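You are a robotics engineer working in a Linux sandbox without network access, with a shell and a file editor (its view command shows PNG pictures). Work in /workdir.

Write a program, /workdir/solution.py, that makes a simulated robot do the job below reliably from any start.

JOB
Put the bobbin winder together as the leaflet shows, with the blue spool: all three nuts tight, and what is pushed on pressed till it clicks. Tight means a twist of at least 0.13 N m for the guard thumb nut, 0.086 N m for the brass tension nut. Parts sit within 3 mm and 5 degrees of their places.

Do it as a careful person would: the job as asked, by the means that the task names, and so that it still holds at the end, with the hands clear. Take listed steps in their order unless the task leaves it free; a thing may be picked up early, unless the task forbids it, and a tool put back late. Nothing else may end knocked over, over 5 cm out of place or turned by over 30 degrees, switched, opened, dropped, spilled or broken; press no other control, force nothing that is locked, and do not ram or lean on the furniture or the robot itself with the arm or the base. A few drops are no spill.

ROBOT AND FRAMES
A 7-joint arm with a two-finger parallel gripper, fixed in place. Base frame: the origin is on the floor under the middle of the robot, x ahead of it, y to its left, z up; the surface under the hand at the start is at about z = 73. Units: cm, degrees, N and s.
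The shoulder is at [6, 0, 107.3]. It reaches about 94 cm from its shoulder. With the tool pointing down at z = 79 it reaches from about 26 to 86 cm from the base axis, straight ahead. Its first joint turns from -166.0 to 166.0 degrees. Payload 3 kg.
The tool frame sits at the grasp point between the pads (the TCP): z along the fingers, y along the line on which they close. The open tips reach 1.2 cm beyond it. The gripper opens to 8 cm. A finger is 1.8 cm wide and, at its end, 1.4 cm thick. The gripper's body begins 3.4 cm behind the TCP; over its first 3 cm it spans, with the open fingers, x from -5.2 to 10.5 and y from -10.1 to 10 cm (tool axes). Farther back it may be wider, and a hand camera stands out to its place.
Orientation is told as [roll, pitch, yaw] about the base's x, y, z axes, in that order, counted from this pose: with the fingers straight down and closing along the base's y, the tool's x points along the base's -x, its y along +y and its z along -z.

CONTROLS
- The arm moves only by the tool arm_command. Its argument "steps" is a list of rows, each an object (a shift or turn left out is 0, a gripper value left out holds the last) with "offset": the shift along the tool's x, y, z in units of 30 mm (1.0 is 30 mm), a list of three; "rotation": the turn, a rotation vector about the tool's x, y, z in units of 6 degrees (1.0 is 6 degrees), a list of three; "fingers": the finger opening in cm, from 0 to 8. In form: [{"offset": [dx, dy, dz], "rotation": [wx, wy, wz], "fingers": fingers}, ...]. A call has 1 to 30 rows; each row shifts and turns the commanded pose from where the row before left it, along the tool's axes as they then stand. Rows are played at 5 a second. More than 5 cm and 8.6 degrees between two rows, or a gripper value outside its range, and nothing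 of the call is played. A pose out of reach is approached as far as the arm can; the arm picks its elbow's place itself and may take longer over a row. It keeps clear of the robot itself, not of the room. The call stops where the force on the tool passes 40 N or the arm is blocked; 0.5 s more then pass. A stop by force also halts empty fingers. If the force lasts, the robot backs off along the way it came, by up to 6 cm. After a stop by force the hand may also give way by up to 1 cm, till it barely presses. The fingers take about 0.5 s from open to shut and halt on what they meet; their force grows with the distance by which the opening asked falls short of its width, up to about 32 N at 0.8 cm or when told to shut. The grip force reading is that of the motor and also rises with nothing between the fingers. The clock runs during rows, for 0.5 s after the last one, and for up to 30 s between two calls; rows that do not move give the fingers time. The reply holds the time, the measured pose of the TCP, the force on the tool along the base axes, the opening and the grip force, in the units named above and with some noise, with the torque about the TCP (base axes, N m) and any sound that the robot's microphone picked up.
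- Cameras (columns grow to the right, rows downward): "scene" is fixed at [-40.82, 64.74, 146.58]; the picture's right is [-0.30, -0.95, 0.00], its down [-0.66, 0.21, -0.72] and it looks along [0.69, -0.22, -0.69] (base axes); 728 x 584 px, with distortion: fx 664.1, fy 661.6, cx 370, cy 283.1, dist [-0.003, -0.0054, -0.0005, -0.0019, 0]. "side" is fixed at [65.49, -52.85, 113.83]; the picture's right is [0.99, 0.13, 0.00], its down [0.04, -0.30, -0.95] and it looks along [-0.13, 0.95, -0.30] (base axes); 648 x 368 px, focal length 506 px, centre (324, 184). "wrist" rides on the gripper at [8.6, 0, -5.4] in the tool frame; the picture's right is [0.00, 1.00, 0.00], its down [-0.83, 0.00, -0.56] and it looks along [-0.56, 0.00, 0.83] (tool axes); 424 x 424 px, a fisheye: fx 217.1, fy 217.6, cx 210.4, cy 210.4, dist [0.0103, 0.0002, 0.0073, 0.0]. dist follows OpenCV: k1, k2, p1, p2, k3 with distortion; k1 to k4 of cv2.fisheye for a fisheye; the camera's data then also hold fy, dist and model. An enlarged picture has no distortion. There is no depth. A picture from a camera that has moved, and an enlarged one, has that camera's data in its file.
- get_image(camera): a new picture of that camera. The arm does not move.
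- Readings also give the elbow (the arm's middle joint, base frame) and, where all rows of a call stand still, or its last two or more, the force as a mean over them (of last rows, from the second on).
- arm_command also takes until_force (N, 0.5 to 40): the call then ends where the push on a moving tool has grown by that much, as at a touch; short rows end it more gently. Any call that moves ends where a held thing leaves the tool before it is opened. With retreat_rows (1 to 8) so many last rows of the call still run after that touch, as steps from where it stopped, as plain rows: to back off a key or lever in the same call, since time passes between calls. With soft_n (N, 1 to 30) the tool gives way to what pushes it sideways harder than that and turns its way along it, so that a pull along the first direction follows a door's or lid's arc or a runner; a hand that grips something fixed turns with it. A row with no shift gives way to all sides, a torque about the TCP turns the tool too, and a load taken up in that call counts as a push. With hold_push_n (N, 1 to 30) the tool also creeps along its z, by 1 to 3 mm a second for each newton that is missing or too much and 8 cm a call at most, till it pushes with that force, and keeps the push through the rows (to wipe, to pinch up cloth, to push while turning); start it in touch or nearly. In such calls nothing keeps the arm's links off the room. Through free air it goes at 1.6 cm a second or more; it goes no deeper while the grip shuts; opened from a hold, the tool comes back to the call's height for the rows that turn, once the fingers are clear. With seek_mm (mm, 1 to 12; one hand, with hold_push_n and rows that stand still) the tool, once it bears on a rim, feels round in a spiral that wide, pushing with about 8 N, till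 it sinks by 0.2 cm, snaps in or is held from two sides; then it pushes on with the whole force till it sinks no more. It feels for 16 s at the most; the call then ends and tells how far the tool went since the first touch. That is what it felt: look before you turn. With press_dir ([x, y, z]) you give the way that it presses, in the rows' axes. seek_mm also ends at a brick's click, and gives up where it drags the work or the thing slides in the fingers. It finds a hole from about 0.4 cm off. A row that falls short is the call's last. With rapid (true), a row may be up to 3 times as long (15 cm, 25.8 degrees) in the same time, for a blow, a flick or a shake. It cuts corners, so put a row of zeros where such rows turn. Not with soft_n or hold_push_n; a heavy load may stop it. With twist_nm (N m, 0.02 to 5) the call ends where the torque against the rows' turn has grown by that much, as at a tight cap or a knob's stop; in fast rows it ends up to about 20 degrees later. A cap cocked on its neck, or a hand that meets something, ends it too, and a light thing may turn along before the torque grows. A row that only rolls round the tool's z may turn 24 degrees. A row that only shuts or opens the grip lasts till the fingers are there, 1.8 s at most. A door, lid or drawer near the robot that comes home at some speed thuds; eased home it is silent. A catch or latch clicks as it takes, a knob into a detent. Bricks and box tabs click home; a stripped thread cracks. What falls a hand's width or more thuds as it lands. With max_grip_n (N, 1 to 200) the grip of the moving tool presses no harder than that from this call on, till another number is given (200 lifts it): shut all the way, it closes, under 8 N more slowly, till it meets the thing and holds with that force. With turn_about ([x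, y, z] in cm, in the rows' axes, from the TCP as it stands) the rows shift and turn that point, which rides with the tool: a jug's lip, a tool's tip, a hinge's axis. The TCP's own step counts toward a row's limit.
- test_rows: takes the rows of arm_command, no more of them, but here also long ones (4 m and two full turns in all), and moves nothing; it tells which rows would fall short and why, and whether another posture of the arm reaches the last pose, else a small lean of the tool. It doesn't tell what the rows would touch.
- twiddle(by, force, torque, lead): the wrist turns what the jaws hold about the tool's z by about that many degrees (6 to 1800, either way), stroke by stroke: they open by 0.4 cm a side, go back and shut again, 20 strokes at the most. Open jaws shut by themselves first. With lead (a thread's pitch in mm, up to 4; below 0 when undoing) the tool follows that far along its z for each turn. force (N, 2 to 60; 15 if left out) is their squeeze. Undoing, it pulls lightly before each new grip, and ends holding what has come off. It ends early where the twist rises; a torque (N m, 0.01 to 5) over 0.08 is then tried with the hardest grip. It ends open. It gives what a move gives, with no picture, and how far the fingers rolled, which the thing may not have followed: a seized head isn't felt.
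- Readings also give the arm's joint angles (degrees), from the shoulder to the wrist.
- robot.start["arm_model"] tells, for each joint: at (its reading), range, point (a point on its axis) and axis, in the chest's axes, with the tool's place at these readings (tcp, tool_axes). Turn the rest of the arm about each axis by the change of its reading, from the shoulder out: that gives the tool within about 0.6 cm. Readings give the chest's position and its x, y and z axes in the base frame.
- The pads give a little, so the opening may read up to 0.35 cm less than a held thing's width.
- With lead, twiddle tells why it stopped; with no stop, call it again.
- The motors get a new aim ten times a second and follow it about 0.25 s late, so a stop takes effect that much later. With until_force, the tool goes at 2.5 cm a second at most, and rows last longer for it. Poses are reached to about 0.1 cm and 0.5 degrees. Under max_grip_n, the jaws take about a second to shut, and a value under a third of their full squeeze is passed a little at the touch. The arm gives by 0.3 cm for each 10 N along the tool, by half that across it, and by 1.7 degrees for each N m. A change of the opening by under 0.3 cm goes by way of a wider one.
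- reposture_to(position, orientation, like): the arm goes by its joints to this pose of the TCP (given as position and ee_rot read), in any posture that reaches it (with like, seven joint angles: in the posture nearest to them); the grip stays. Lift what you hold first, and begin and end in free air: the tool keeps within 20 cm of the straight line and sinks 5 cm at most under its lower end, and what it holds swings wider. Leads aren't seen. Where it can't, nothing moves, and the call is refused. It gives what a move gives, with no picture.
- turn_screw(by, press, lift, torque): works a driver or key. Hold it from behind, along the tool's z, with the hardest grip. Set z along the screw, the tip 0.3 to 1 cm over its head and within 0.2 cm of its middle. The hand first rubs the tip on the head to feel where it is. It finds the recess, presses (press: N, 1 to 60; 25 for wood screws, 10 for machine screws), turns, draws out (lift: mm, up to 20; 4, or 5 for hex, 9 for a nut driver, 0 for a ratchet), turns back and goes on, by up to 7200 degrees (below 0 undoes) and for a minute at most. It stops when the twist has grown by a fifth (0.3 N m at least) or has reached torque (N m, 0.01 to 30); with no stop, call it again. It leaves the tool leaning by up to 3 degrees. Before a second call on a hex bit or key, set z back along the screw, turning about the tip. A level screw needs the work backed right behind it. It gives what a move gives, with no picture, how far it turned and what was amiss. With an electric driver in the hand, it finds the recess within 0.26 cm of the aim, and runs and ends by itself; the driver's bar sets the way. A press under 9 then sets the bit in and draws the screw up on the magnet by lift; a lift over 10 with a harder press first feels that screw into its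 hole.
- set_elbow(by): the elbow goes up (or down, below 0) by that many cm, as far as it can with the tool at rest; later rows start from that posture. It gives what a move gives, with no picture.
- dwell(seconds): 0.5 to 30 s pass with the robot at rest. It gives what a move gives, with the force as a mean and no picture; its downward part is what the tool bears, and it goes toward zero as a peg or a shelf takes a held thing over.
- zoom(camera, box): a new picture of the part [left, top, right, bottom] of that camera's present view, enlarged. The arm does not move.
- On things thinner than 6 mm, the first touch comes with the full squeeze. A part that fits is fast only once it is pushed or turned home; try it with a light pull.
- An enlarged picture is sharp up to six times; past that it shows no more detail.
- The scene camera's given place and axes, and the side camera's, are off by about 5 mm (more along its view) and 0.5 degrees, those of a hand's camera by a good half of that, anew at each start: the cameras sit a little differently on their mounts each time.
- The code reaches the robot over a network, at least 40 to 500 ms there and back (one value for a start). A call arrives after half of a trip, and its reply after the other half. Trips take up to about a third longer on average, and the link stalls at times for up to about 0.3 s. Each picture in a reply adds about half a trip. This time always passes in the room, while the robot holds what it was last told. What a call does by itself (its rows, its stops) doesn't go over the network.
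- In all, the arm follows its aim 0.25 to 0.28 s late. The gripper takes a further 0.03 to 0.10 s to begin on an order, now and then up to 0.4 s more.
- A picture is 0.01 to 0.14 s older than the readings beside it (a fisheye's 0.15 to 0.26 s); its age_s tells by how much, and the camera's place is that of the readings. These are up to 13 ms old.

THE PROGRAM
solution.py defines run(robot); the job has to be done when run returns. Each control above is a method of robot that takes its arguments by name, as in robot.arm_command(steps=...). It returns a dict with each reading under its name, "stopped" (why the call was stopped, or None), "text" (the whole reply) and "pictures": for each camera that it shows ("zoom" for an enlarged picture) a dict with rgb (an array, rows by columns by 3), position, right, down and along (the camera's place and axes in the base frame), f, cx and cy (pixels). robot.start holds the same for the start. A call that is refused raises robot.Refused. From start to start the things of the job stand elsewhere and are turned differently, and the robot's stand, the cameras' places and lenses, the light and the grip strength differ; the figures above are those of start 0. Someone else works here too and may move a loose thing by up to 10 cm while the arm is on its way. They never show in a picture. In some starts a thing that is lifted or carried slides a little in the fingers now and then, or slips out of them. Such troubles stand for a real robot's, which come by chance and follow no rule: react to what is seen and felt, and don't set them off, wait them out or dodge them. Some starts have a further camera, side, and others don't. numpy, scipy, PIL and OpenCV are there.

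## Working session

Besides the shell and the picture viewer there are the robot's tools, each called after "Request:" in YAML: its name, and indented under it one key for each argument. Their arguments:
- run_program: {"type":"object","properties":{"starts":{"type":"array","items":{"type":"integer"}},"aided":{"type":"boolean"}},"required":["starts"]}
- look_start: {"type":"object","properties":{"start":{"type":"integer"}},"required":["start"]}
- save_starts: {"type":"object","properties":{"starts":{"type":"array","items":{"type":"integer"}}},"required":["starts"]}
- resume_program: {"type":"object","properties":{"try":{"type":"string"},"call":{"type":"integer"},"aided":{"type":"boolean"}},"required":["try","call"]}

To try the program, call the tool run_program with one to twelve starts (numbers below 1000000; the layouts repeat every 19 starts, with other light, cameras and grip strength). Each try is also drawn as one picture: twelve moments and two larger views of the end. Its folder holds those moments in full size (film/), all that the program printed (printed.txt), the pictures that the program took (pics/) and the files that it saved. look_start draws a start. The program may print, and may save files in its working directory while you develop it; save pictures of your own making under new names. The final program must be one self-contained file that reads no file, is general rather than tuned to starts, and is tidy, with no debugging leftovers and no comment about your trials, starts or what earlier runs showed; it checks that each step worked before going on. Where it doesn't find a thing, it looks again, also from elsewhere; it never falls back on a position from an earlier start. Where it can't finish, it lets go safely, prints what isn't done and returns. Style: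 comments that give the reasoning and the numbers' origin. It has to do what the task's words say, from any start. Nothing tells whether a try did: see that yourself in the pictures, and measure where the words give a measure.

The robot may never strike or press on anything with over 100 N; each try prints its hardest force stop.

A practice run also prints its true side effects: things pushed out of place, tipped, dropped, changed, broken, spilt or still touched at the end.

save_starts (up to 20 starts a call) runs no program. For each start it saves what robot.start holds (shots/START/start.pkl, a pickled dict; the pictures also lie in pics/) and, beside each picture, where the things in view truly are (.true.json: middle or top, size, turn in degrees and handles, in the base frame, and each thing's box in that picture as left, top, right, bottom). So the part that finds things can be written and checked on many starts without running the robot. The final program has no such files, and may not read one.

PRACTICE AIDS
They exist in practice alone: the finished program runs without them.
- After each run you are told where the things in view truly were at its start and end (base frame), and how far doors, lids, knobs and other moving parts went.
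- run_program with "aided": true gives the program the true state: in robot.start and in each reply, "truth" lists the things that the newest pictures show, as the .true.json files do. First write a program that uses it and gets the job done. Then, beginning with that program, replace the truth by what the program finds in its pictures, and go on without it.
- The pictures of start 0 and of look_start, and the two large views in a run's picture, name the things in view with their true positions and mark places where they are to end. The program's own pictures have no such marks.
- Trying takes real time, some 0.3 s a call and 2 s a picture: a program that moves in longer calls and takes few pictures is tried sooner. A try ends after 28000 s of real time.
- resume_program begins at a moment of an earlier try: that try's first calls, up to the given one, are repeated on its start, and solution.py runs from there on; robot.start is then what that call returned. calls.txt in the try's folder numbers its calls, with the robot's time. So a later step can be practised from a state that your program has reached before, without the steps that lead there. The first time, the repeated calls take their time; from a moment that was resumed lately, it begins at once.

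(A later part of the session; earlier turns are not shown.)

```bash
cd /workdir && awk '/^STEP 11/{p=1} p' runs/024_start106/log.txt | cut -c1-230 | head -150
```

```text
STEP 11 brass nut call 731 t 1403.7 cpu 176.13
   #732 test True [22.98 63.88 75.37]
   #733 test True [66.74 40.96 81.73]
MOVE brass nut [22.98 63.87 73.87] tilt 0.3 yaw 90.4 r 66.09 (0.3, 1.3) (False, np.int64(210), 0, 0, 0, 0) None
   #734 t=1410 mv {'steps': 23} f=4.25 [23.05, 63.99, 85.36] [0.1, 0.2, 119.9] F [-1.0, -0.4, -0.4] gap 4.22 0.1 ['mean force: [-0.22, -0.07, -0.02]']
   #735 look pick [22.98 63.87 74.52] 2.45
MEASURE brass nut [22.95 63.88 73.85] tilt 0.0 yaw 90.4 moved [-0.03  0.01 -0.02] 0.89
   #736 t=1411 mv {'steps': 1} f=4.25 [23.08, 63.88, 85.36] [0.1, 0.2, 119.9] F [0.2, 0.6, 0.3] gap 4.22 0.1 
   #737 t=1414 mv {'steps': 8, 'until_force': 6.0}  [23.01, 63.82, 79.8] [0.1, 0.2, 119.9] F [-0.1, 0.4, -0.2] gap 4.22 0.1 ['mean force: [-0.1, 0.13, -0.25]']
   #738 look pick [22.95 63.88 74.5 ] 2.45
MEASURE brass nut [22.97 63.87 73.85] tilt 0.0 yaw 90.4 moved [ 0.02 -0.01 -0.  ] 0.88
   #739 t=1416 mv {'steps': 1} f=4.25 [22.95, 63.87, 79.8] [-0.1, -0.3, 119.9] F [0.2, 0.2, -0.5] gap 4.22 0.1 
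   #740 t=1418 mv {'steps': 3, 'until_force': 6.0}  [22.89, 63.95, 76.81] [-0.1, -0.3, 119.9] F [-0.3, 0.3, 0.8] gap 4.22 0.0 
   #741 t=1419 mv {'steps': 4, 'until_force': 6.0}  [22.88, 63.83, 75.34] [0.1, 0.2, 120.4] F [0.1, 0.0, 0.5] gap 4.22 0.1 
   #742 t=1420 mv {'steps': 2} f=0.00 [22.89, 63.82, 75.33] [0.1, 0.2, 120.4] F [0.1, -0.2, 0.1] gap 2.49 33.1 ['mean force: [-0.12, -0.04, 0.17]']
GRIP brass nut 2.49 2.65 33.1 miss [-0.09 -0.04 -0.01] [ 0.01 -0.01 -0.01]
   #743 t=1422 mv {'steps': 4, 'until_force': 15.0}  [22.93, 63.71, 78.42] [0.1, 0.1, 120.4] F [0.1, 0.5, 0.1] gap 2.49 33.1 
   #744 test True [66.74 40.97 81.72]
   #745 t=1424 mv {'steps': 25}  [22.96, 63.85, 87.5] [0.1, 0.2, 120.4] F [-0.7, -0.3, -0.3] gap 0.0 26.6 ['stopped in row 7: the held thing left the tool; the commanded pose is now the measured one']
THREAD the hand did not arrive (stopped in row 7: the held thing left the tool; the commanded pose is now the measured one)
STUCK the hand did not arrive (stopped in row 7: the held thing left the tool; the commanded pose is now the measured one)
   #746 t=1425 mv {'steps': 3}  [22.94, 63.86, 87.51] [0.1, 0.2, 120.4] F [-1.0, 0.4, -0.6] gap 0.0 25.7 ['mean force: [0.03, 0.07, 0.18]']
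   #747 t=1426 mv {'steps': 2} f=3.45 [22.94, 63.86, 87.51] [0.1, 0.2, 120.4] F [-0.1, -0.9, 0.3] gap 3.42 0.2 ['mean force: [-0.09, -0.02, 0.05]']
   #748 t=1432 mv {'steps': 22} f=8.00 [56.1, 40.63, 91.81] [0.1, 0.1, 39.1] F [0.2, 1.1, -0.1] gap 8.02 0.1 ['mean force: [-0.15, -0.09, 0.07]']
   #749 look body [60.08 44.01 77.25] 9.0
BODY [-0.02 -0.05 -0.  ] -0.0 0.81 857
   #750 t=1437 mv {'steps': 21} f=8.00 [20.37, 53.45, 95.95] [0.0, 0.0, 75.1] F [-0.5, -0.3, -0.8] gap 8.02 0.1 ['mean force: [-0.19, -0.28, 0.03]']
   #751 look find [22.94 63.85 73.05] 15.0
   #752 t=1443 mv {'steps': 24} f=8.00 [25.24, 63.86, 98.26] [0.1, 20.3, 175.0] F [-0.3, 0.3, 0.5] gap 8.02 0.0 ['mean force: [0.44, -0.14, 0.11]']
   #753 look find [22.94 63.85 73.05] 15.0
REVIEW felt pad 0.63
REVIEW green spool 0.53
   #754 t=1449 mv {'steps': 24} f=8.00 [19.05, 57.13, 86.96] [0.0, 0.1, 77.2] F [-0.6, 0.0, -1.6] gap 8.02 0.0 ['mean force: [-0.03, 0.15, -0.1]']
   #755 look seed [19.94 61.15 74.05] 3.75
SEED [19.94 61.15 74.05] 1.7 [('brass nut', 0.69, 0)]
   #756 test True [19.96 60.94 75.31]
   #757 test True [66.72 40.91 81.73]
MOVE brass nut [19.96 60.96 73.81] tilt 0.5 yaw 87.8 r 62.53 (0.3, 1.3) (False, np.int64(210), 0, 0, 0, 0) None
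   #758 t=1454 mv {'steps': 17} f=4.25 [19.89, 60.96, 85.46] [0.0, -0.3, 119.8] F [0.0, 0.2, -0.4] gap 4.29 0.0 ['mean force: [0.29, 0.03, -0.17]']
   #759 look pick [19.96 60.95 74.46] 2.45
MEASURE brass nut [20.04 60.96 73.85] tilt 0.0 yaw 87.8 moved [ 0.08 -0.    0.05] 0.61
   #760 t=1455 mv {'steps': 1} f=4.25 [19.96, 60.97, 85.34] [0.0, -0.3, 120.3] F [1.1, -0.3, 0.2] gap 4.29 0.1 
   #761 t=1458 mv {'steps': 8, 'until_force': 6.0}  [19.97, 61.04, 79.98] [0.1, 0.0, 120.0] F [-0.3, -0.8, 0.4] gap 4.29 0.0 ['mean force: [0.02, 0.04, -0.21]']
   #762 look pick [20.04 60.96 74.5 ] 2.45
MEASURE brass nut [20.08 60.92 73.85] tilt 0.0 yaw 87.8 moved [ 0.04 -0.03 -0.  ] 0.59
   #763 t=1460 mv {'steps': 1} f=4.25 [20.1, 60.95, 79.99] [0.1, 0.0, 120.0] F [-1.0, 0.9, 0.3] gap 4.29 0.1 
   #764 t=1462 mv {'steps': 4, 'until_force': 6.0}  [20.17, 60.85, 76.71] [0.1, 0.0, 120.0] F [0.1, 0.2, -0.3] gap 4.29 0.1 
   #765 t=1463 mv {'steps': 4, 'until_force': 6.0}  [20.23, 60.97, 75.29] [0.1, 0.0, 120.0] F [-0.1, 0.5, 0.5] gap 4.29 0.0 
   #766 t=1464 mv {'steps': 2} f=0.00 [20.22, 60.97, 75.28] [0.1, 0.0, 120.0] F [-0.5, 0.1, -0.5] gap 2.37 33.3 ['mean force: [-0.05, 0.03, 0.12]']
GRIP brass nut 2.37 2.65 33.3 miss [ 0.15  0.05 -0.06] [-0.01  0.   -0.01]
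   #767 t=1466 mv {'steps': 4, 'until_force': 15.0}  [20.17, 60.96, 78.2] [0.1, 0.0, 120.0] F [0.2, -0.2, -0.1] gap 2.37 33.4 
   #768 test True [66.71 40.88 81.67]
   #769 t=1472 mv {'steps': 26}  [66.74, 40.67, 84.93] [-0.4, -0.2, 75.4] F [-0.4, 0.8, -1.1] gap 2.33 32.5 ['mean force: [-0.11, 0.12, -0.42]']
   #770 look body [66.72 40.91 80.23] 9.0
BODY [ 0.02  0.02 -0.  ] -0.02 0.86 902
   #771 t=1474 mv {'steps': 5, 'until_force': 6.0}  [66.77, 40.87, 84.83] [0.1, 0.0, 75.4] F [-0.6, 0.5, 0.6] gap 2.33 33.1 ['mean force: [0.16, 0.07, -0.43]']
   #772 look guide [66.74 40.93 80.75] 2.5
GUIDE [-0.03  0.04  0.  ] 0.72 76
   #773 look hold [66.78 40.9  84.04] 2.05
HOLD brass nut [-0.13  0.05  0.59] [-0.12 -0.73 -0.  ] 0.75
   #774 t=1475 mv {'steps': 1}  [66.69, 40.84, 85.33] [-0.1, 0.8, 75.4] F [-0.1, -0.7, 0.0] gap 2.33 33.1 
   #775 t=1477 mv {'steps': 4, 'until_force': 6.0}  [66.66, 40.85, 84.32] [-0.1, 0.8, 75.4] F [-1.3, 0.0, 0.1] gap 2.33 32.7 ['mean force: [0.24, -0.2, -0.4]']
   #776 t=1478 mv {'steps': 3, 'until_force': 6.0}  [66.64, 40.86, 83.77] [-0.1, 0.8, 75.4] F [0.3, 0.3, -0.1] gap 2.33 32.9 ['mean force: [-0.17, 0.13, -0.39]']
   #777 t=1479 mv {'steps': 3, 'until_force': 6.0}  [66.76, 40.89, 83.61] [-0.1, 0.8, 75.4] F [-0.4, -0.3, -0.4] gap 2.33 32.7 ['mean force: [-0.12, 0.22, -0.44]']
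   #778 t=1480 mv {'steps': 3, 'until_force': 6.0}  [66.68, 40.78, 83.53] [-0.1, 0.8, 75.4] F [-0.3, -0.2, -0.8] gap 2.33 32.5 ['mean force: [-0.04, -0.31, -0.4]']
MISS [-0.03 -0.03 -0.05]
   #779 t=1484 mv {'steps': 16, 'until_force': 3.0, 'soft_n': 2.0}  [66.71, 40.8, 81.99] [-0.1, 0.8, 75.4] F [-0.5, -0.7, 1.6] gap 2.33 33.0 
SLIDE -0.27
   #780 t=1486 mv {'steps': 8, 'hold_push_n': 4.0, 'press_dir': [-0.014, 0.0017, 0.9999], 'soft_n': 2.0}  [66.73, 40.82, 81.99] [-0.1, 0.8, 75.4] F [-0.7, 0.0, 4.3] gap 2.33 32.6 ['mean force: [-0.39, -0.27, 3.6]']
PUSH 4.0 -0.27
   #781 t=1488 mv {'steps': 2} f=3.45 [66.72, 40.81, 81.98] [-0.1, 0.8, 75.4] F [0.6, -1.4, 0.1] gap 3.42 0.2 ['mean force: [0.23, -0.16, 0.42]']
   #782 t=1489 mv {'steps': 1} f=3.45 [66.72, 40.81, 81.99] [-0.1, 0.8, 75.4] F [0.3, -0.6, 0.2] gap 3.42 0.2 ['mean force: [0.01, 0.08, 0.21]']
   #783 t=1490 mv {'steps': 1}  [66.73, 40.95, 81.53] [-0.3, -0.3, 75.4] F [0.6, 0.1, -0.4] gap 3.42 0.1 
   #784 t=1492 mv {'steps': 7}  [66.68, 40.95, 81.57] [0.1, 0.3, -135.9] F [-0.1, -0.6, 0.7] gap 3.42 0.1 
   #785 t=1493 mv {'steps': 2, 'until_force': 6.0}  [66.71, 40.95, 81.71] [-0.2, 0.0, -136.1] F [-0.8, 0.1, 0.9] gap 3.42 0.1 
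   #786 t=1494 mv {'steps': 1} f=0.00 [66.72, 40.94, 81.73] [-0.2, 0.0, -136.1] F [-0.2, 0.5, 0.5] gap 2.47 33.0 ['mean force: [0.28, -0.18, 0.03]']
   #787 t=1497 mv {'steps': 13, 'twist_nm': 0.05}  [66.74, 40.97, 81.71] [0.1, 0.2, -66.4] F [-0.5, 0.4, 0.2] gap 2.33 33.1 
STROKE 0.0 -100.41 0.0 [-0.03, 0.0, 0.01] None
   #788 t=1498 mv {'steps': 1} f=3.45 [66.74, 40.96, 81.69] [0.1, 0.2, -66.3] F [-0.3, 0.0, 0.4] gap 3.43 0.3 ['mean force: [0.22, 0.28, -0.04]']
   #789 t=1499 mv {'steps': 1}  [66.74, 40.96, 81.69] [0.1, 0.2, -66.3] F [1.1, 0.4, 0.4] gap 3.43 0.1 
   #790 t=1502 mv {'steps': 13}  [66.66, 40.83, 81.75] [0.2, -0.2, -135.6] F [-1.0, 0.0, 0.7] gap 3.43 0.0 
   #791 t=1503 mv {'steps': 2, 'until_force': 6.0}  [66.75, 40.99, 81.78] [-0.2, 0.1, -136.3] F [0.3, 0.3, -0.5] gap 3.43 0.0 
   #792 t=1504 mv {'steps': 1} f=0.00 [66.75, 40.99, 81.8] [-0.2, 0.1, -136.3] F [0.3, -0.2, -0.3] gap 2.5 33.2 ['mean force: [0.14, -0.05, 0.73]']
   #793 t=1508 mv {'steps': 13, 'twist_nm': 0.05}  [66.71, 41.03, 81.81] [-0.1, 0.0, -66.6] F [1.2, -2.9, 1.2] gap 2.5 33.2 
STROKE 290.41 -100.61 0.0 [-0.06, -0.02, 0.02] None
   #794 t=1508 mv {'steps': 1} f=3.45 [66.7, 41.1, 81.78] [-0.1, 0.3, -66.5] F [0.0, -1.1, 0.6] gap 3.49 0.0 ['mean force: [0.26, -0.88, -0.05]']
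   #795 t=1509 mv {'steps': 1}  [66.69, 40.95, 81.65] [0.0, 0.3, -66.4] F [1.2, -0.1, -0.2] gap 3.49 0.1 
   #796 t=1512 mv {'steps': 13}  [66.76, 40.92, 81.65] [0.0, 0.3, -135.1] F [-0.1, -0.1, 0.5] gap 3.49 0.1 
   #797 t=1514 mv {'steps': 2, 'until_force': 6.0}  [66.7, 40.97, 81.76] [0.0, -0.4, -136.7] F [-0.7, 0.6, 0.2] gap 3.49 0.1 
   #798 t=1514 mv {'steps': 1} f=0.00 [66.71, 40.98, 81.8] [0.1, -0.4, -136.7] F [1.0, -0.4, 1.8] gap 2.34 33.0 ['mean force: [0.14, -0.13, 0.67]']
   #799 t=1518 mv {'steps': 13, 'twist_nm': 0.05}  [66.68, 40.99, 81.79] [-0.1, 0.1, -66.9] F [-1.0, -0.2, 2.3] gap 2.33 33.2 
STROKE 581.02 -100.91 0.0 [0.01, -0.03, 0.0] None
   #800 t=1519 mv {'steps': 1} f=3.45 [66.69, 40.97, 81.7] [-0.1, 0.0, -66.7] F [-0.7, -0.4, -0.5] gap 3.45 0.0 ['mean force: [-0.01, -0.07, 0.31]']
   #801 t=1520 mv {'steps': 1}  [66.68, 40.97, 81.7] [-0.1, 0.0, -66.7] F [-0.9, -0.1, -0.2] gap 3.45 0.1 
   #802 t=1523 mv {'steps': 13}  [66.76, 40.95, 81.77] [0.1, -0.4, -135.4] F [0.2, 0.2, -0.1] gap 3.45 0.1 
   #803 t=1524 mv {'steps': 2, 'until_force': 6.0}  [66.63, 41.03, 81.69] [0.0, 0.3, -136.4] F [-0.2, -0.7, 0.8] gap 3.45 0.1 
   #804 t=1525 mv {'steps': 1} f=0.00 [66.66, 41.0, 81.69] [0.1, 0.3, -136.4] F [1.3, -1.1, 0.8] gap 2.5 32.6 ['mean force: [1.01, -0.54, 0.14]']
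   #805 t=1528 mv {'steps': 13, 'twist_nm': 0.05}  [66.68, 41.01, 81.7] [0.3, -0.2, -66.6] F [0.7, -1.4, 0.2] gap 2.5 33.1 
STROKE 871.93 -100.61 0.0 [0.0, 0.01, 0.04] None
   #806 t=1530 mv {'steps': 1} f=3.45 [66.68, 41.01, 81.69] [0.3, -0.1, -66.5] F [0.3, -0.5, -0.1] gap 3.49 0.1 ['mean force: [0.24, 0.11, -0.29]']
   #807 t=1530 mv {'steps': 1}  [66.67, 40.95, 81.68] [-0.1, 0.5, -66.5] F [-0.3, -0.4, -0.3] gap 3.49 0.0 
   #808 t=1534 mv {'steps': 13}  [66.67, 40.93, 81.78] [-0.2, 0.1, -135.2] F [-0.5, 0.6, 0.2] gap 3.49 0.0 
   #809 t=1535 mv {'steps': 2, 'until_force': 6.0}  [66.67, 40.91, 81.65] [-0.2, 0.1, -136.7] F [0.6, -0.5, -0.7] gap 3.49 0.1 
   #810 t=1536 mv {'steps': 1} f=0.00 [66.67, 40.91, 81.66] [-0.2, 0.1, -136.7] F [-0.3, 0.2, -0.3] gap 2.36 33.7 ['mean force: [-0.36, -0.12, 0.28]']
   #811 t=1539 mv {'steps': 13, 'twist_nm': 0.05}  [66.74, 40.94, 81.67] [-0.3, 0.0, -67.1] F [1.2, -0.6, 0.3] gap 2.36 32.6 
STROKE 1162.54 -101.11 0.0 [-0.05, -0.03, 0.0] None
   #812 t=1540 mv {'steps': 1} f=3.45 [66.69, 41.0, 81.72] [-0.2, 0.0, -67.0] F [0.0, -0.6, 0.2] gap 3.42 0.1 ['mean force: [0.24, -0.63, 0.04]']
   #813 t=1541 mv {'steps': 1}  [66.69, 40.99, 81.72] [-0.2, 0.0, -67.0] F [-0.3, -0.8, 0.4] gap 3.42 0.2 
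   #814 t=1544 mv {'steps': 13}  [66.65, 40.99, 81.81] [0.2, 0.0, -135.0] F [-0.1, -0.3, -0.2] gap 3.42 0.0 
   #815 t=1545 mv {'steps': 2, 'until_force': 6.0}  [66.68, 40.96, 81.7] [-0.3, 0.3, -136.6] F [-0.3, -0.2, -0.2] gap 3.42 0.0 
   #816 t=1546 mv {'steps': 1} f=0.00 [66.67, 40.97, 81.71] [-0.3, 0.3, -136.6] F [0.0, 0.5, 0.3] gap 2.51 33.2 ['mean force: [-0.07, 0.32, 0.19]']
   #817 t=1549 mv {'steps': 13, 'twist_nm': 0.05}  [66.78, 40.93, 81.7] [0.2, 0.4, -67.1] F [0.9, -0.6, 2.5] gap 2.51 32.9 
STROKE 1453.65 -101.11 0.0 [-0.02, 0.01, 0.02] None
   #818 t=1550 mv {'steps': 1} f=3.45 [66.77, 40.93, 81.56] [0.1, 0.4, -66.9] F [-0.1, -1.2, 0.3] gap 3.38 0.1 ['mean force: [0.11, 0.09, 0.67]']
   #819 t=1551 mv {'steps': 1}  [66.69, 41.01, 81.76] [0.0, -0.1, -66.8] F [0.7, 0.4, -0.1] gap 3.38 0.2 
   #820 t=1554 mv {'steps': 13}  [66.67, 41.05, 81.71] [0.2, 0.0, -135.2] F [-0.4, -0.3, 0.5] gap 3.38 0.1 
   #821 t=1555 mv {'steps': 2, 'until_force': 6.0}  [66.69, 40.86, 81.71] [0.2, 0.0, -136.5] F [0.0, -0.4, -0.4] gap 3.38 0.1 
   #822 t=1556 mv {'steps': 1} f=0.00 [66.68, 40.87, 81.71] [0.1, 0.0, -136.5] F [-1.3, 0.4, 0.7] gap 2.35 33.3 ['mean force: [-0.54, 0.07, 0.1]']
   #823 t=1560 mv {'steps': 13, 'twist_nm': 0.05}  [66.73, 40.86, 81.76] [-0.2, 0.2, -66.7] F [0.1, 0.9, 0.5] gap 2.35 32.9 
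STROKE 1744.76 -100.71 0.0 [-0.02, -0.05, 0.01] None
   #824 t=1561 mv {'steps': 1} f=3.45 [66.73, 40.86, 81.75] [-0.2, 0.2, -66.6] F [-0.2, 0.2, 0.1] gap 3.44 0.1 ['mean force: [0.15, -0.21, -0.08]']
   #825 t=1562 mv {'steps': 1}  [66.71, 40.97, 81.74] [0.2, 0.0, -66.6] F [-1.1, 0.0, -0.2] gap 3.44 0.0 
   #826 t=1565 mv {'steps': 13}  [66.66, 41.0, 81.7] [0.1, -0.2, -135.6] F [-0.8, 0.6, 0.0] gap 3.44 0.0 
   #827 t=1566 mv {'steps': 2, 'until_force': 6.0}  [66.8, 40.94, 81.78] [0.2, 0.0, -136.5] F [0.6, 0.0, -0.1] gap 3.44 0.1 
   #828 t=1567 mv {'steps': 1} f=0.00 [66.78, 40.97, 81.79] [0.2, 0.0, -136.5] F [-0.6, -0.2, 0.1] gap 2.49 33.5 ['mean force: [0.15, 0.17, 0.04]']
   #829 t=1570 mv {'steps': 13, 'twist_nm': 0.05}  [66.71, 40.94, 81.81] [0.5, 0.1, -66.3] F [0.2, 0.7, 0.5] gap 2.49 33.3 
STROKE 2035.47 -100.31 0.0 [0.02, 0.04, -0.03] None
   #830 t=1571 mv {'steps': 1} f=3.45 [66.64, 40.93, 81.81] [0.3, 0.2, -66.3] F [-0.5, -0.7, 0.0] gap 3.48 0.1 ['mean force: [-0.25, 0.02, -0.03]']
   #831 t=1572 mv {'steps': 1}  [66.65, 40.93, 81.7] [-0.3, -0.2, -66.3] F [0.2, -0.4, -0.1] gap 3.48 0.0 
   #832 t=1575 mv {'steps': 13}  [66.74, 41.01, 81.66] [0.2, -0.3, -135.6] F [0.1, -0.2, -0.4] gap 3.48 0.0 
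   #833 t=1576 mv {'steps': 2, 'until_force': 6.0}  [66.75, 40.91, 81.82] [-0.2, 0.0, -136.6] F [-0.1, 0.8, 0.3] gap 3.48 0.0 
   #834 t=1577 mv {'steps': 1} f=0.00 [66.75, 40.91, 81.83] [-0.2, 0.0, -136.6] F [-0.3, 0.8, 0.2] gap 2.31 32.9 ['mean force: [-0.05, -0.23, 0.18]']
   #835 t=1580 mv {'steps': 13, 'twist_nm': 0.05}  [66.75, 40.9, 81.83] [-0.1, 0.4, -66.5] F [0.5, -0.4, 2.5] gap 2.31 32.8 
STROKE 2325.78 -100.51 0.0 [-0.04, 0.01, 0.01] None
   #836 t=1581 mv {'steps': 1} f=3.45 [66.72, 40.87, 81.73] [-0.1, 0.4, -66.6] F [0.2, 0.2, 0.4] gap 3.45 0.1 ['mean force: [-0.06, 0.0, 0.09]']
   #837 t=1582 mv {'steps': 1}  [66.73, 40.95, 81.74] [0.3, -0.3, -66.6] F [-0.2, -0.7, 0.9] gap 3.45 0.1 
   #838 t=1585 mv {'steps': 13}  [66.71, 41.03, 81.71] [0.2, -0.2, -135.7] F [0.4, -0.7, -0.2] gap 3.45 0.0 
   #839 t=1586 mv {'steps': 2, 'until_force': 6.0}  [66.74, 40.93, 81.68] [-0.1, 0.1, -136.5] F [0.4, 0.3, 0.7] gap 3.45 0.1 
   #840 t=1587 mv {'steps': 1} f=0.00 [66.75, 40.92, 81.7] [-0.1, 0.1, -136.5] F [-0.1, 0.3, 0.1] gap 2.51 33.0 ['mean force: [-0.07, 0.12, 0.34]']
   #841 t=1591 mv {'steps': 13, 'twist_nm': 0.05}  [66.7, 40.9, 81.73] [0.4, 0.1, -66.5] F [0.2, -0.3, 0.9] gap 2.51 32.7 
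STROKE 2616.29 -100.51 0.0 [-0.03, -0.03, 0.02] None
   #842 t=1592 mv {'steps': 1} f=3.45 [66.69, 40.9, 81.72] [0.4, 0.2, -66.4] F [1.0, -0.3, 0.1] gap 3.42 0.0 ['mean force: [-0.06, 0.0, -0.19]']
   #843 t=1593 mv {'steps': 1}  [66.69, 41.01, 81.71] [-0.3, -0.2, -66.4] F [-0.6, -0.5, 0.0] gap 3.42 0.0 
   #844 t=1596 mv {'steps': 13}  [66.72, 41.02, 81.76] [0.1, 0.1, -135.4] F [-0.1, -0.8, 0.5] gap 3.42 0.1 
   #845 t=1597 mv {'steps': 2, 'until_force': 6.0}  [66.65, 40.9, 81.76] [0.0, 0.0, -136.3] F [-0.6, -0.4, 0.2] gap 3.42 0.1 
   #846 t=1598 mv {'steps': 1} f=0.00 [66.66, 40.89, 81.8] [-0.3, -0.4, -136.3] F [0.0, 0.6, 0.8] gap 2.34 32.9 ['mean force: [0.01, -0.46, 0.81]']
   #847 t=1601 mv {'steps': 13, 'twist_nm': 0.05}  [66.72, 40.92, 81.78] [-0.2, -0.2, -66.6] F [0.0, -0.3, 1.3] gap 2.34 32.7 
STROKE 2906.8 -100.61 0.0 [0.04, -0.03, 0.02] None
   #848 t=1602 mv {'steps': 1} f=3.45 [66.62, 40.91, 81.68] [-0.2, -0.2, -66.5] F [-0.3, -0.2, -0.4] gap 3.43 0.0 ['mean force: [0.57, 0.16, 1.01]']
   #849 t=1603 mv {'steps': 1}  [66.71, 40.92, 81.69] [-0.2, -0.2, -66.5] F [-0.5, -0.5, -0.3] gap 3.43 0.0 
```

```bash
cd /workdir && cat src/k_hands.py
```

```text
# ----------------------------------------------------------------------------------------------
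# Taking parts, and putting them down or in.
# ----------------------------------------------------------------------------------------------

GIVE = 0.03         # how far the arm gives for each newton along the tool, as the task says


def best_fit(views, shape, starts, freedom, reach):
    """(agreement with the newest view, pose) of the best fit from several starts; the first wins a near tie."""
    fits = [fit(views, shape, start, freedom, reach) for start in starts]
    marks = [agreement(views, shape, pose)[0] for pose in fits]
    best = fits[int(np.argmax(np.array(marks) + 0.03 * (np.arange(len(marks)) == 0)))]
    return agreement(views[-1:], shape, best)[0], best


class Hands(Scout):

    def ease(self, goal, step=1.0, force=6.0, **options):
        """A careful straight move through what should be free air."""
        stopped = self.arm.line(goal, step, until_force=force, **options)
        if stopped and norm(self.arm.tool.p - goal.p) > 0.35 or self.dropped():
            raise Stuck(f'the hand did not get through ({stopped})')

    def dropped(self):
        return self.held is not None and self.arm.gap < 0.15

    def let_go(self, pushing=0.0):
        """Opens the fingers; the thing is loose from then on. Of a hard push all but 6 N is taken off
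        first, so that the fingers don't spring down; taking off more might pull a snap out again."""
        arm, thing = self.arm, self.held
        thing.pose, self.held = arm.tool * thing.pose, None
        self.room.loose.append(thing)
        if pushing > 7.0:
            arm.line(arm.aim.shifted(Z * GIVE * (pushing - 6.0)))
        arm.follow([], max(arm.gap + 0.2, thing.width) + RELEASE, rest=2)

    def measure(self, thing, views):
        """Fits a loose part anew. One that stands flat has a known height, which sharpens the rest."""
        room, kind, pose = self.room, thing.kind, thing.pose
        footing = min([room.ground(pose.p), *(perch.p[2] for perch in room.perches(kind) if norm(perch.p - pose.p) < 0.5)],
                      key=lambda z: abs(z - pose.p[2]))
        freedom = SETTLING if pose.tilt > 45 and at_rest(kind.shape, pose) else LEANING
        if pose.tilt < 2.5 and abs(footing - pose.p[2]) < 0.2:
            pose, freedom = standing(flat(pose.p) + Z * footing, pose.yaw), RESTING
            del views[:-1]
        mark, pose = best_fit(views, kind.shape, spins(kind, pose), freedom, 0.3)
        log('MEASURE', kind.name, desc(pose), 'moved', pose.p - thing.pose.p, mark)
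        if mark < SEEN:
            del views[:-1]
            mark, pose = recognise([Evidence(views[0], room, [thing])], room, [kind], thing.middle).get(kind, (0.0, None))
            log('RECOGNISE', mark, pose and desc(pose))
            if mark < LIKELY:
                thing.lost = True
                raise Stuck(f'the {kind.name} is not where it was')
        thing.seen(pose)

    def pick(self, thing, move):
        """Comes down on a part in two stages, looking at each, since it may have been moved meanwhile."""
        arm, room, grip, views = self.arm, self.room, move.grip, []
        thing.pose = move.pose
        _, tool, opening = take(room, thing, grip)
        self.go(tool.shifted(Z * 10), opening, rest=4)
        for next_height, rest in ((4.5, 4), (1.5, 1)):
            TAG[0] = 'pick'
            views.append(self.look(thing.middle, thing.shape.size + 1.0, [thing]))
            self.measure(thing, views)
            taken = take(room, thing, grip, HAND_ROOM / 2)     # or a tight fit would come and go with the noise
            if taken is None or norm(taken[1].p - tool.p) > 1.5 or norm(turn_vector(taken[1].R @ tool.R.T)) > 15:
                raise Stuck(f'the {thing.kind.name} lies otherwise than it seemed to')
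            _, tool, opening = taken
            arm.line(tool.shifted(Z * (arm.aim.p[2] - tool.p[2])), fingers=opening)
            self.ease(tool.shifted(Z * next_height), 1.5, rest=rest)
        self.ease(tool, 0.5, rest=1)
        if pad_cover(thing, grip, tool) < 0.36:     # a thin part on the ground: feel for the ground
            if arm.line(tool.shifted(-Z * 0.35), 0.05, until_force=2.0):
                arm.line(arm.aim.shifted(Z * 0.08))
        before = arm.tool
        arm.shut()
        width = bare_grip(thing, grip)[1]
        log('GRIP', thing.kind.name, arm.gap, width, arm.reading['grip_force'], 'miss', before.p - tool.p, arm.tool.p - before.p)
        # The pads give by up to 0.35 cm, and a skewed part turns between them.
        if not (0.15 if grip.skew else max(0.15, width - 0.55)) < arm.gap < width + 0.3:
            arm.follow([], opening, rest=2)
            thing.lost = True
            raise Stuck(f'the fingers missed the {thing.kind.name}')
        thing.pose, thing.width = gripped(thing, grip, before), width
        room.loose.remove(thing)
        self.held, thing.fast = thing, False
        self.ease(arm.aim.shifted(Z * 3.0), force=15.0)

    def see_hold(self):
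        """Measures how the part sits in the fingers. It may have slid along itself or swung between the pads."""
        arm, thing = self.arm, self.held
        shape, prior = thing.shape, arm.tool * thing.pose
        TAG[0] = 'hold'
        view = self.look(prior(shape.middle), shape.size + 0.6, [thing])
        line, pivot = arm.tool.R[:, 1], prior(Z * thing.kind.pivot)
        starts = spins(thing.kind, prior)
        starts += [prior.shifted(-Z * by) for by in (0.3, 0.6, 1.0, -0.3)]
        starts += [prior.turned(line * by, pivot) for by in (-20, -10, 10, 20)]
        mark, pose = best_fit([view], shape, starts, FREE, 0.2)
        hold = arm.tool.inverse() * pose
        log('HOLD', thing.kind.name, hold(shape.middle) - thing.pose(shape.middle), turn_vector(swing(thing.pose.axis, hold.axis)), mark)
        if mark < SEEN:
            raise Stuck(f'the {thing.kind.name} is not in the fingers as it should be')
        # One picture tells distance and tilt only about as well as they were known before.
        middle, ray = pose(shape.middle), unit(pose(shape.middle) - view.camera.p)
        farther, tipped = (middle - prior(shape.middle)) @ ray, turn_vector(swing(prior.axis, pose.axis))
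        if abs(farther) < 0.3 and norm(tipped) < 4.0:
            pose = pose.turned(-tipped / 2, middle).shifted(-ray * farther / 2)
        thing.pose = arm.tool.inverse() * pose

    def see_guide(self, place):
        """Corrects a place by a picture of its pin or hole. Says whether that was to be seen."""
        shape, guide = place.guide
        TAG[0] = 'guide'
        view = self.look(place.pose(Z * (place.depth - 0.5)), 7.0 if self.held.kind.symmetry == 1 else 2.5, [BODY])
        view.blockers = [blocker for blocker in view.blockers if blocker[0] is not shape]
        seen = fit([view], shape, guide, (0.3, 0.3, 1e-4, 1e-3, 1e-3, 1e-3), 0.4 if shape is SOCKET else 0.15)
        mark, count = agreement([view], shape, seen)
        log('GUIDE', seen.p - guide.p, mark, count)
        if count < 20 or mark < LIKELY:
            return False
        place.move(Pose(seen.p - guide.p))
        return True

    def placing(self, place, above):
        """The yaw of the best way to put the held part at a place that the arm reaches `above` it too."""
        for yaw, tool in placings(self.room, self.held, self.held.pose, place):
            legs = self.route(tool.shifted(Z * above))
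            if legs and self.arm.reaches([*sum(legs, []), tool]):
                return yaw
        raise Stuck(f'the {self.held.kind.name} cannot be brought to its place as it is held')

    def tool_for(self, place, yaw):
        return place.turned(self.held, yaw) * self.held.pose.inverse()

    def line_up(self, place):
        """Brings the held part to just over its pin or hole. Both are measured from one stance, so what
        is left of the camera's error cancels. Returns the part's pose when home."""
        arm, room, thing = self.arm, self.room, self.held
        # The camera looks past the part's edge at about 50 degrees.
        low = place.depth + 1.0 + 0.8 * min(thing.shape.radius, 2.5)
        high = max(low, room.ceiling + 1.5 - thing.shape.lowest(place.pose))

        def approach():
            yaw = self.placing(place, high)
            self.go(self.tool_for(place, yaw).shifted(Z * high), rest=4)
            return yaw, place.body is None or self.see_body(place.pose.p)

        yaw, stands = approach()
        if not stands:
            self.locate_body()
            place.follow(room.body)
            yaw, stands = approach()
        if place.body is not None:
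            place.follow(room.body)
        self.ease(self.tool_for(place, yaw).shifted(Z * low), 1.5, rest=4)
        if not self.see_guide(place) and not stands:
            raise Stuck('the winder is not to be seen')
        self.see_hold()
        # The part's turn about itself is only known now, and a swung part needs the hand elsewhere.
        tools = dict(placings(room, thing, thing.pose, place))
        yaw = min(tools, key=lambda yaw: norm(turn_vector(tools[yaw].R @ arm.tool.R.T)), default=None)
        if yaw is None or norm(turn_vector(tools[yaw].R @ arm.tool.R.T)) > 25:
            raise Stuck(f'the {thing.kind.name} sits otherwise in the fingers than it should')
        home = place.turned(thing, yaw)
        arm.line(tools[yaw].shifted(home.axis * low))
        for above in (1.0, 0.4, 0.3, 0.2):      # each move scatters anew, so a poor one is made again
            goal = tools[yaw].shifted(home.axis * (place.depth + above))
            self.ease(goal, rest=2)
            if above < 1.0 and norm(flat(arm.tool.p - goal.p)) < 0.08:
                break
        log('MISS', (arm.tool * thing.pose).p - home(Z * (place.depth + 0.3)))
        return home

    def height(self, home):
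        """How far the held part is from home, by the arm's readings."""
        return home.local((self.arm.tool * self.held.pose).p)[2]

    def push(self, home, force, rows=8, **options):
        self.arm.follow([], rest=rows, hold_push_n=force, press_dir=(-home.axis @ self.arm.tool.R).round(4).tolist(), **options)
        log('PUSH', force, self.held and self.height(home))
        if self.dropped():
            raise Stuck(f'the {self.held.kind.name} slipped out')

    def enter(self, home, depth, caught, end):
        """Slides the held part down to `end` above home, giving way sideways so that the chamfer guides it.
        Says whether it got below the height `caught`."""
        arm = self.arm

        def slide():
            goal = arm.aim.shifted(home.axis * (end - self.height(home)))
            arm.line(goal, 0.1 if depth < 2 else 0.2, until_force=3.0, soft_n=2.0)
            log('SLIDE', self.height(home))
            return self.height(home) < caught

        if slide():
            return True
        self.push(home, 4.0, soft_n=2.0)
        if self.height(home) > caught:
            self.push(home, 4.0, 2, seek_mm=3.0)
        return self.height(home) < caught and (self.height(home) < end + 1.0 or slide())

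    def thread(self, place, caught, end):
        """Gets the held part onto its pin or into its hole; returns its pose when home."""
        for tries_left in (2, 1, 0):
            try:
                home = self.line_up(place)
                if self.enter(home, place.depth, caught, end):
                    return home
                self.ease(self.arm.aim.shifted(Z * 2.0), force=15.0)
                raise Stuck(f'the {self.held.kind.name} does not go in')
            except Stuck as why:
                log('THREAD', why)
                if not tries_left or self.dropped():
                    raise

    def set_down(self, place, rough):
        """Puts the held part where the hand can take it anew."""
        arm, thing = self.arm, self.held
        if place.depth:     # let go above the ridge that would snap it in
            home = self.thread(place, place.depth - CHAMFER, 0.45)
            self.let_go()
            thing.pose = Pose(home(Z * 0.1), swing(thing.pose.axis, Z) @ thing.pose.R)
        else:
            yaw = self.placing(place, 3.0)
            self.go(self.tool_for(place, yaw).shifted(Z * 3.0), rest=4)
            if not rough:
                with contextlib.suppress(Stuck):
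                    self.see_hold()
            self.lower(self.tool_for(place, yaw))
            if not rough:
                thing.pose = standing(flat(thing.pose.p) + Z * place.pose.p[2], thing.pose.yaw)
        self.ease(arm.aim.shifted(Z * 4.0), 1.5)

    def lower(self, tool):
        """Goes down to where the held part should touch the ground, on till it does, and lets go."""
        arm, thing = self.arm, self.held
        arm.line(tool.shifted(Z * (arm.aim.p[2] - tool.p[2])))
        if not arm.line(tool.shifted(Z * 0.5), 0.5, until_force=2.5):
            arm.line(tool.shifted(-Z * 1.0), 0.1, until_force=2.5)
        self.let_go()
        thing.lost = False

    def nudge(self, thing):
        """Slides a part that no grip reaches out of its corner."""
        for start, end in nudges(self.room, thing):
            legs = self.route(start.shifted(Z * 8))
            if legs and self.arm.reaches([*sum(legs, []), start, end]):
                log('NOTE nudge', thing.kind.name, desc(thing.pose), 'from', desc(start), 'by', end.p - start.p)
                self.go(start.shifted(Z * 8), 0.0)
                self.ease(start.shifted(Z * 1.0), force=4.0)
                self.ease(start, 0.2, 4.0)
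                self.arm.line(end, 0.4, until_force=5.0)
                self.arm.line(self.arm.aim.shifted(unit(start.p - end.p) * 0.3))
                thing.pose, thing.lost = thing.pose.shifted(end.p - start.p), True
                return self.ease(self.arm.aim.shifted(Z * 5.0), 1.5)

    def put_aside(self):
        """Frees the hand of a part that could not be fitted, on the nearest open spot."""
        arm, room, thing = self.arm, self.room, self.held
        with supposing(thing, arm.tool * thing.pose):
            places = nearer_rests(room, thing)
        for place in places:
            with contextlib.suppress(Stuck):
                self.set_down(place, True)
            if self.held is None or self.dropped():
                break
        if self.held:
            self.let_go()
        thing.lost = True
```

```bash
cd /workdir && cat dev/show.py && python3 dev/show.py 024_start106 738 755 759 762 773 && grep -n "look" runs/024_start106/log.txt | tail -30 | cut -c1-150; cat src/d_things.py
```

```text
# usage: show.py RUN n1 n2 ... -> /tmp/a.png
import sys,pickle,cv2,numpy as np
from PIL import Image
ims=[]
for a in sys.argv[2:]:
    d=pickle.load(open('/workdir/runs/%s/v/%04d.pkl'%(sys.argv[1],int(a)),'rb'));im=cv2.imdecode(d['rgb'],1);im=cv2.resize(im,(424,424))
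    cv2.putText(im,a+' '+d['tag'],(4,16),0,.55,(255,255,0),1);ims.append(im)
while len(ims)>3 and len(ims)%3: ims.append(0*ims[0])
Image.fromarray(np.vstack([np.hstack(ims[i:i+3]) for i in range(0,len(ims),3)])).save('/tmp/a.png')
871:   #652 look seed [55.1  50.35 79.65] 3.5
877:   #656 look pick [65.87 38.56 77.47] 2.3
881:   #659 look pick [65.85 38.6  77.45] 2.3
893:   #669 look body [66.73 40.93 78.03] 9.0
896:   #671 look guide [66.73 40.94 80.75] 2.5
898:   #672 look hold [66.7  41.   83.53] 1.9
908:   #679 look seat [66.72 40.95 78.23] 2.5
915:   #683 look pick [31.35 50.41 74.83] 2.3
919:   #686 look pick [31.31 50.42 74.85] 2.3
929:   #694 look body [66.73 40.94 78.43] 9.0
932:   #696 look guide [66.73 40.96 80.75] 2.5
934:   #697 look hold [66.74 41.03 83.45] 1.9
944:   #704 look seat [66.72 41.01 78.63] 2.5
951:   #708 look pick [24.47 48.93 73.8 ] 1.99
955:   #711 look pick [24.47 48.95 73.79] 1.99
965:   #719 look body [66.73 40.96 78.83] 9.0
968:   #721 look guide [66.74 40.96 80.75] 2.5
970:   #722 look hold [66.76 41.03 83.61] 1.59
982:   #731 look seat [66.71 40.99 79.57] 2.19
989:   #735 look pick [22.98 63.87 74.52] 2.45
993:   #738 look pick [22.95 63.88 74.5 ] 2.45
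1008:   #749 look body [60.08 44.01 77.25] 9.0
1011:   #751 look find [22.94 63.85 73.05] 15.0
1013:   #753 look find [22.94 63.85 73.05] 15.0
1017:   #755 look seed [19.94 61.15 74.05] 3.75
1023:   #759 look pick [19.96 60.95 74.46] 2.45
1027:   #762 look pick [20.04 60.96 74.5 ] 2.45
1037:   #770 look body [66.72 40.91 80.23] 9.0
1040:   #772 look guide [66.74 40.93 80.75] 2.5
1042:   #773 look hold [66.78 40.9  84.04] 2.05
# ----------------------------------------------------------------------------------------------
# The things. Their sizes were measured by fitting these shapes to enlarged wrist pictures.
# ----------------------------------------------------------------------------------------------

TABLE = 73.0                        # the table's height as the task gives it
BODY_SIZE, BODY_HEIGHT = (12.5, 7.0), 4.2

# Places on the body, from the middle of its top; x runs to the right as the leaflet's view from above has it.
SPOOL_BOSS, POST_BOSS, TENSION_STUD = (-8.5, 3.0), (0.5, -4.5), (-6.0, -4.2)
PULLEY_PIN, WHEEL_PIN, KNOB_PIN = (2.5, 3.0), (6.07, 3.0), (7.5, -4.2)
GUARD_STUDS = (0.0, 3.0), (10.2, 3.0)


def stud(top):
    return (top - 0.1, 0.3), (top, 0.3, 0.2)


def pin(top):
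    return (top - 0.25, 0.3), (top, 0.3, 0.12)


FITTINGS = dict(
    pieces=(lathe((1.3, 0.9), at=SPOOL_BOSS) + lathe((1.3, 0.9), at=POST_BOSS)
            + lathe(*stud(3.0), at=GUARD_STUDS[0]) + lathe(*stud(3.0), at=GUARD_STUDS[1])
            + lathe((0.2, 0.465), *pin(1.33), at=PULLEY_PIN) + lathe((0.2, 0.57), *pin(1.77), at=WHEEL_PIN)
            + lathe((0.2, 0.59), *pin(1.33), at=KNOB_PIN) + lathe((0.78, 0.9), *stud(4.0), at=TENSION_STUD)),
    holes=[(*SPOOL_BOSS, 1.3, 0.445, 1), (*POST_BOSS, 1.3, 0.445, 1)])
SWITCH = (1.5, -7.25, -2.5, -1.0, 1.1, 0.25)        # on the front wall; the hand has to keep off it
BODY = Shape(**FITTINGS, boxes=[(0, 0, -BODY_HEIGHT, 0, *BODY_SIZE), SWITCH])
# The case's edges are rounded, so exact fits go by the fittings alone.
BODY_TOP = Shape(**FITTINGS, spacing=0.12)

PULLEY = Shape(lathe((1.2, 1.0)), holes=bore(0.33, 0, 1.2))
WHEEL = Shape(lathe((1.0, 2.45), (2.6, 0.7), *pin(3.9)), holes=[(0, 0, 1.0, 2.1, 1)])
GUARD = Shape(boxes=[(0, 0, 0, 1.9, 6.3, 2.9)],
              holes=[(-5.1, 0, 1.9, 0.365, 1), (5.1, 0, 1.9, 0.365, 1), (0.97, 0, 1.9, 0.83, 1)])
THUMB_NUT = Shape(lathe((0.3, 0.7), (1.3, 1.1)), holes=bore(0.335, 0, 1.3))
POST = Shape(lathe((0.29, 0.19, 0.3), (1.3, 0.3), (3.48, 0.595), start=0.08), loop=(4.17, 0.5, 0.1))
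KNOB = Shape(lathe((1.75, 1.38, 1.3)))
BOBBIN = Shape(lathe((0.1, 1.25), (1.0, 0.46), (1.1, 1.25)), holes=bore(0.32, 0, 1.1))
DISC = Shape(lathe((0.28, 1.3), start=0.12), holes=bore(0.36, 0, 0.4))
SPRING = Shape(lathe((1.4, 0.74), start=0.08), holes=bore(0.35, 0, 1.4))
BRASS_NUT = Shape(lathe((0.3, 0.7), (1.3, 1.3)), holes=bore(0.335, 0, 1.3))
SPOOL_PIN = Shape(lathe((0.17, 0.17, 0.27), (1.2, 0.27), (2.06, 0.89), *pin(9.19)))
FELT = Shape(lathe((0.4, 2.0)), holes=bore(0.38, 0, 0.4))
SPOOL = Shape(lathe((0.17, 1.7), (5.03, 1.62), (5.2, 1.7)), holes=bore(0.36, 0, 5.2))
CAP = Shape(lathe((0.3, 1.6), (1.6, 0.8)), holes=bore(0.33, 0, 1.6))
SPIGOTS = POST, SPOOL_PIN            # these stand in a hole; all other parts go over a pin or stud

TABLE_SIZE = (61.0, 25.0)           # half the table's length, and half the depth of its near part
TABLE_BACK = 14.0                   # how much farther back, beside the leaflet, a part could still be reached
LEAFLET = Shape(boxes=[(0, 0.1, 0, 30.2, 21.0, 0.1)], spacing=0.2)
LEAFLET_LEAN = Pose((0, 0, 0), turn(-30 * X))

# The two boards, from the middle of their tops: the left has shouldered pegs and a socket, the right a socket.
BOARD_SIZE, BOARD_HEIGHT = (13.5, 14.5), 0.8
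BOARD = Shape(boxes=[(0, 0, -BOARD_HEIGHT, 0, *BOARD_SIZE)], spacing=0.2)
PEGS, PEG_SHOULDER = [(10.0, -10.5), (4.0, -10.5), (0.0, -1.0)], 0.8
SOCKETS, SOCKET_FLOOR = [(9.0, -1.0), (8.5, 9.0)], 0.2
SOCKET = Shape(lathe((1.4, 1.19)), holes=[(0, 0, 1.4, 0.355, 1)])
BOARDS = [Shape(lathe((1.4, 1.19), at=SOCKETS[0]) + lathe((0.5, 0.26), at=(-2.5, -10.5))
                + [piece for peg in PEGS for piece in lathe((PEG_SHOULDER, 0.7), (1.3, 0.26), at=peg)], BOARD.boxes),
          Shape(lathe((1.4, 1.19), at=SOCKETS[1]), BOARD.boxes)]


TIP, PAD = 1.2, 2.1                 # how far the fingers reach beyond the TCP, and the length of their pads


class Kind:
    """A kind of part. The pads hold it between the heights `band`, where it is `width` across, with the
    fingertips down to the height `tips`. `symmetry` counts the turns about its axis at which it looks
    the same (0 for a round part), a `reversible` one looks alike at both ends, and `shades` bounds its
    brightness beside the wood's. A part whose band may get out of reach when it falls over has `others`,
    further (band, width, tips) to carry it by."""

    def __init__(self, name, shape, colour, band, width, tips, symmetry=0, reversible=False, shades=(-9, 9), others=()):
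        self.name, self.shape, self.colour, self.shades = name, shape, colour, shades
        self.band, self.width, self.tips = band, width, tips
        self.symmetry, self.reversible = symmetry, reversible
        self.pivot = (max(band[0], tips) + min(band[1], tips + PAD)) / 2      # the middle of what the pads cover
        self.ways = [self, *(Kind(name, shape, colour, *other) for other in others)]


# The fingertips end about 0.25 cm short of what lies under them, where a part is taken and where it goes.
KINDS = {kind.name: kind for kind in (
    Kind('drive wheel', WHEEL, 'grey', (1.0, 2.6), 1.4, 1.25, others=[((0.0, 1.0), 4.9, -0.3)]),
    Kind('motor pulley', PULLEY, 'brass', (0.0, 1.2), 2.0, 0.25, reversible=True),
    Kind('wheel guard', GUARD, 'teal', (0.0, 1.9), 5.8, 0.3, symmetry=1),
    Kind('thumb nut', THUMB_NUT, 'grey', (0.3, 1.3), 2.25, 0.3, shades=(-9, -0.25)),
    Kind('guide post', POST, 'grey', (1.25, 3.5), 1.2, 1.55, symmetry=2),
    Kind('speed knob', KNOB, 'red', (0.0, 1.75), 2.76, 0.3),
    Kind('bobbin', BOBBIN, 'grey', (0.0, 1.1), 2.5, 0.15, reversible=True),
    Kind('tension disc', DISC, 'grey', (0.0, 0.4), 2.6, -0.3, reversible=True),
    Kind('spring', SPRING, 'grey', (0.0, 1.4), 1.5, 0.25, reversible=True),
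    Kind('brass nut', BRASS_NUT, 'brass', (0.3, 1.3), 2.65, 0.3),
    Kind('spool pin', SPOOL_PIN, 'grey', (2.2, 8.9), 0.6, 4.9,
         others=[((1.2, 2.06), 1.78, 0.7), ((2.2, 8.9), 0.6, 2.6), ((2.2, 8.9), 0.6, 7.2)]),
    Kind('felt pad', FELT, 'red', (0.0, 0.4), 4.0, -0.3, reversible=True),
    Kind('blue spool', SPOOL, 'blue', (0.2, 5.0), 3.3, 2.4, reversible=True),
    Kind('spool cap', CAP, 'grey', (0.3, 1.6), 1.6, 0.5, shades=(0.1, 9), others=[((0.0, 0.3), 3.2, -0.6)]),
    Kind('green spool', SPOOL, 'green', (0.2, 5.0), 3.3, 2.4, reversible=True))}


CHAMFER = 0.3       # a part that is this far past the tip of its pin can no longer miss it


class Step:
    """A part's place on the body. It meets its pin, stud or hole at height `entry` and ends at `z`. Where the
    pin would meet the palm, the hand lets go `short` of that, and the part slides down the rest by itself.
    The guard is hollow, so its holes meet the studs `later` than its rim passes the spindle."""

    def __init__(self, name, at, z, entry, clicks=False, torque=0.0, on=None, short=0.0, later=0.0):
        self.kind, self.seat, self.depth = KINDS[name], Pose((*at, z)), entry - z - short
        self.caught = self.depth - later - CHAMFER
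        self.clicks, self.torque, self.on, self.short = clicks, torque, on, short


# The leaflet's steps in order. The heights are the sums of the sizes above.
STEPS = [
    Step('drive wheel', WHEEL_PIN, 0.2, 1.77),
    Step('motor pulley', PULLEY_PIN, 0.2, 1.33, clicks=True),
    Step('wheel guard', (5.1, 3.0), 0.0, 4.1, later=2.8),
    Step('thumb nut', GUARD_STUDS[0], 1.9, 3.0, torque=0.13),
    Step('thumb nut', GUARD_STUDS[1], 1.9, 3.0, torque=0.13),
    Step('guide post', POST_BOSS, 0.05, 1.3, clicks=True),
    Step('speed knob', KNOB_PIN, 0.2, 1.33, clicks=True),
    Step('bobbin', WHEEL_PIN, 2.8, 4.1, clicks=True, on='drive wheel'),
    Step('tension disc', TENSION_STUD, 0.78, 4.0),
    Step('tension disc', TENSION_STUD, 1.18, 4.0),
    Step('spring', TENSION_STUD, 1.58, 4.0),
    Step('brass nut', TENSION_STUD, 2.98, 4.0, torque=0.086),
    Step('spool pin', SPOOL_BOSS, 0.1, 1.3, clicks=True),
    Step('felt pad', SPOOL_BOSS, 2.3, 9.3, on='spool pin', short=3.3),
    Step('blue spool', SPOOL_BOSS, 2.7, 9.3, on='spool pin'),
    Step('spool cap', SPOOL_BOSS, 7.9, 9.3, clicks=True, on='spool pin'),
]


class Thing:
    def __init__(self, kind, pose=None):
        self.kind, self.shape, self.pose = kind, kind.shape, pose
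        self.lost = pose is None        # then `pose`, if any, is where it was last seen
        self.width = kind.width         # between the pads, as it was last taken
        self.either_way = kind.reversible       # till it turns out which of its ends is the foot
        self.fast = False               # it has clicked or been tightened since it was last taken

    @property
    def middle(self):
        return self.pose(self.shape.middle)

    def flipped(self):
        return self.pose.turned(180 * self.pose.R[:, 0], self.middle)

    def seen(self, pose):
        """Takes a pose from the pictures. Where they don't tell the ends apart, the last pose does."""
        last, self.pose, self.lost = self.pose, pose, False
        if self.kind.reversible and not self.either_way and pose.axis @ last.axis < 0:
            self.pose = self.flipped()
```

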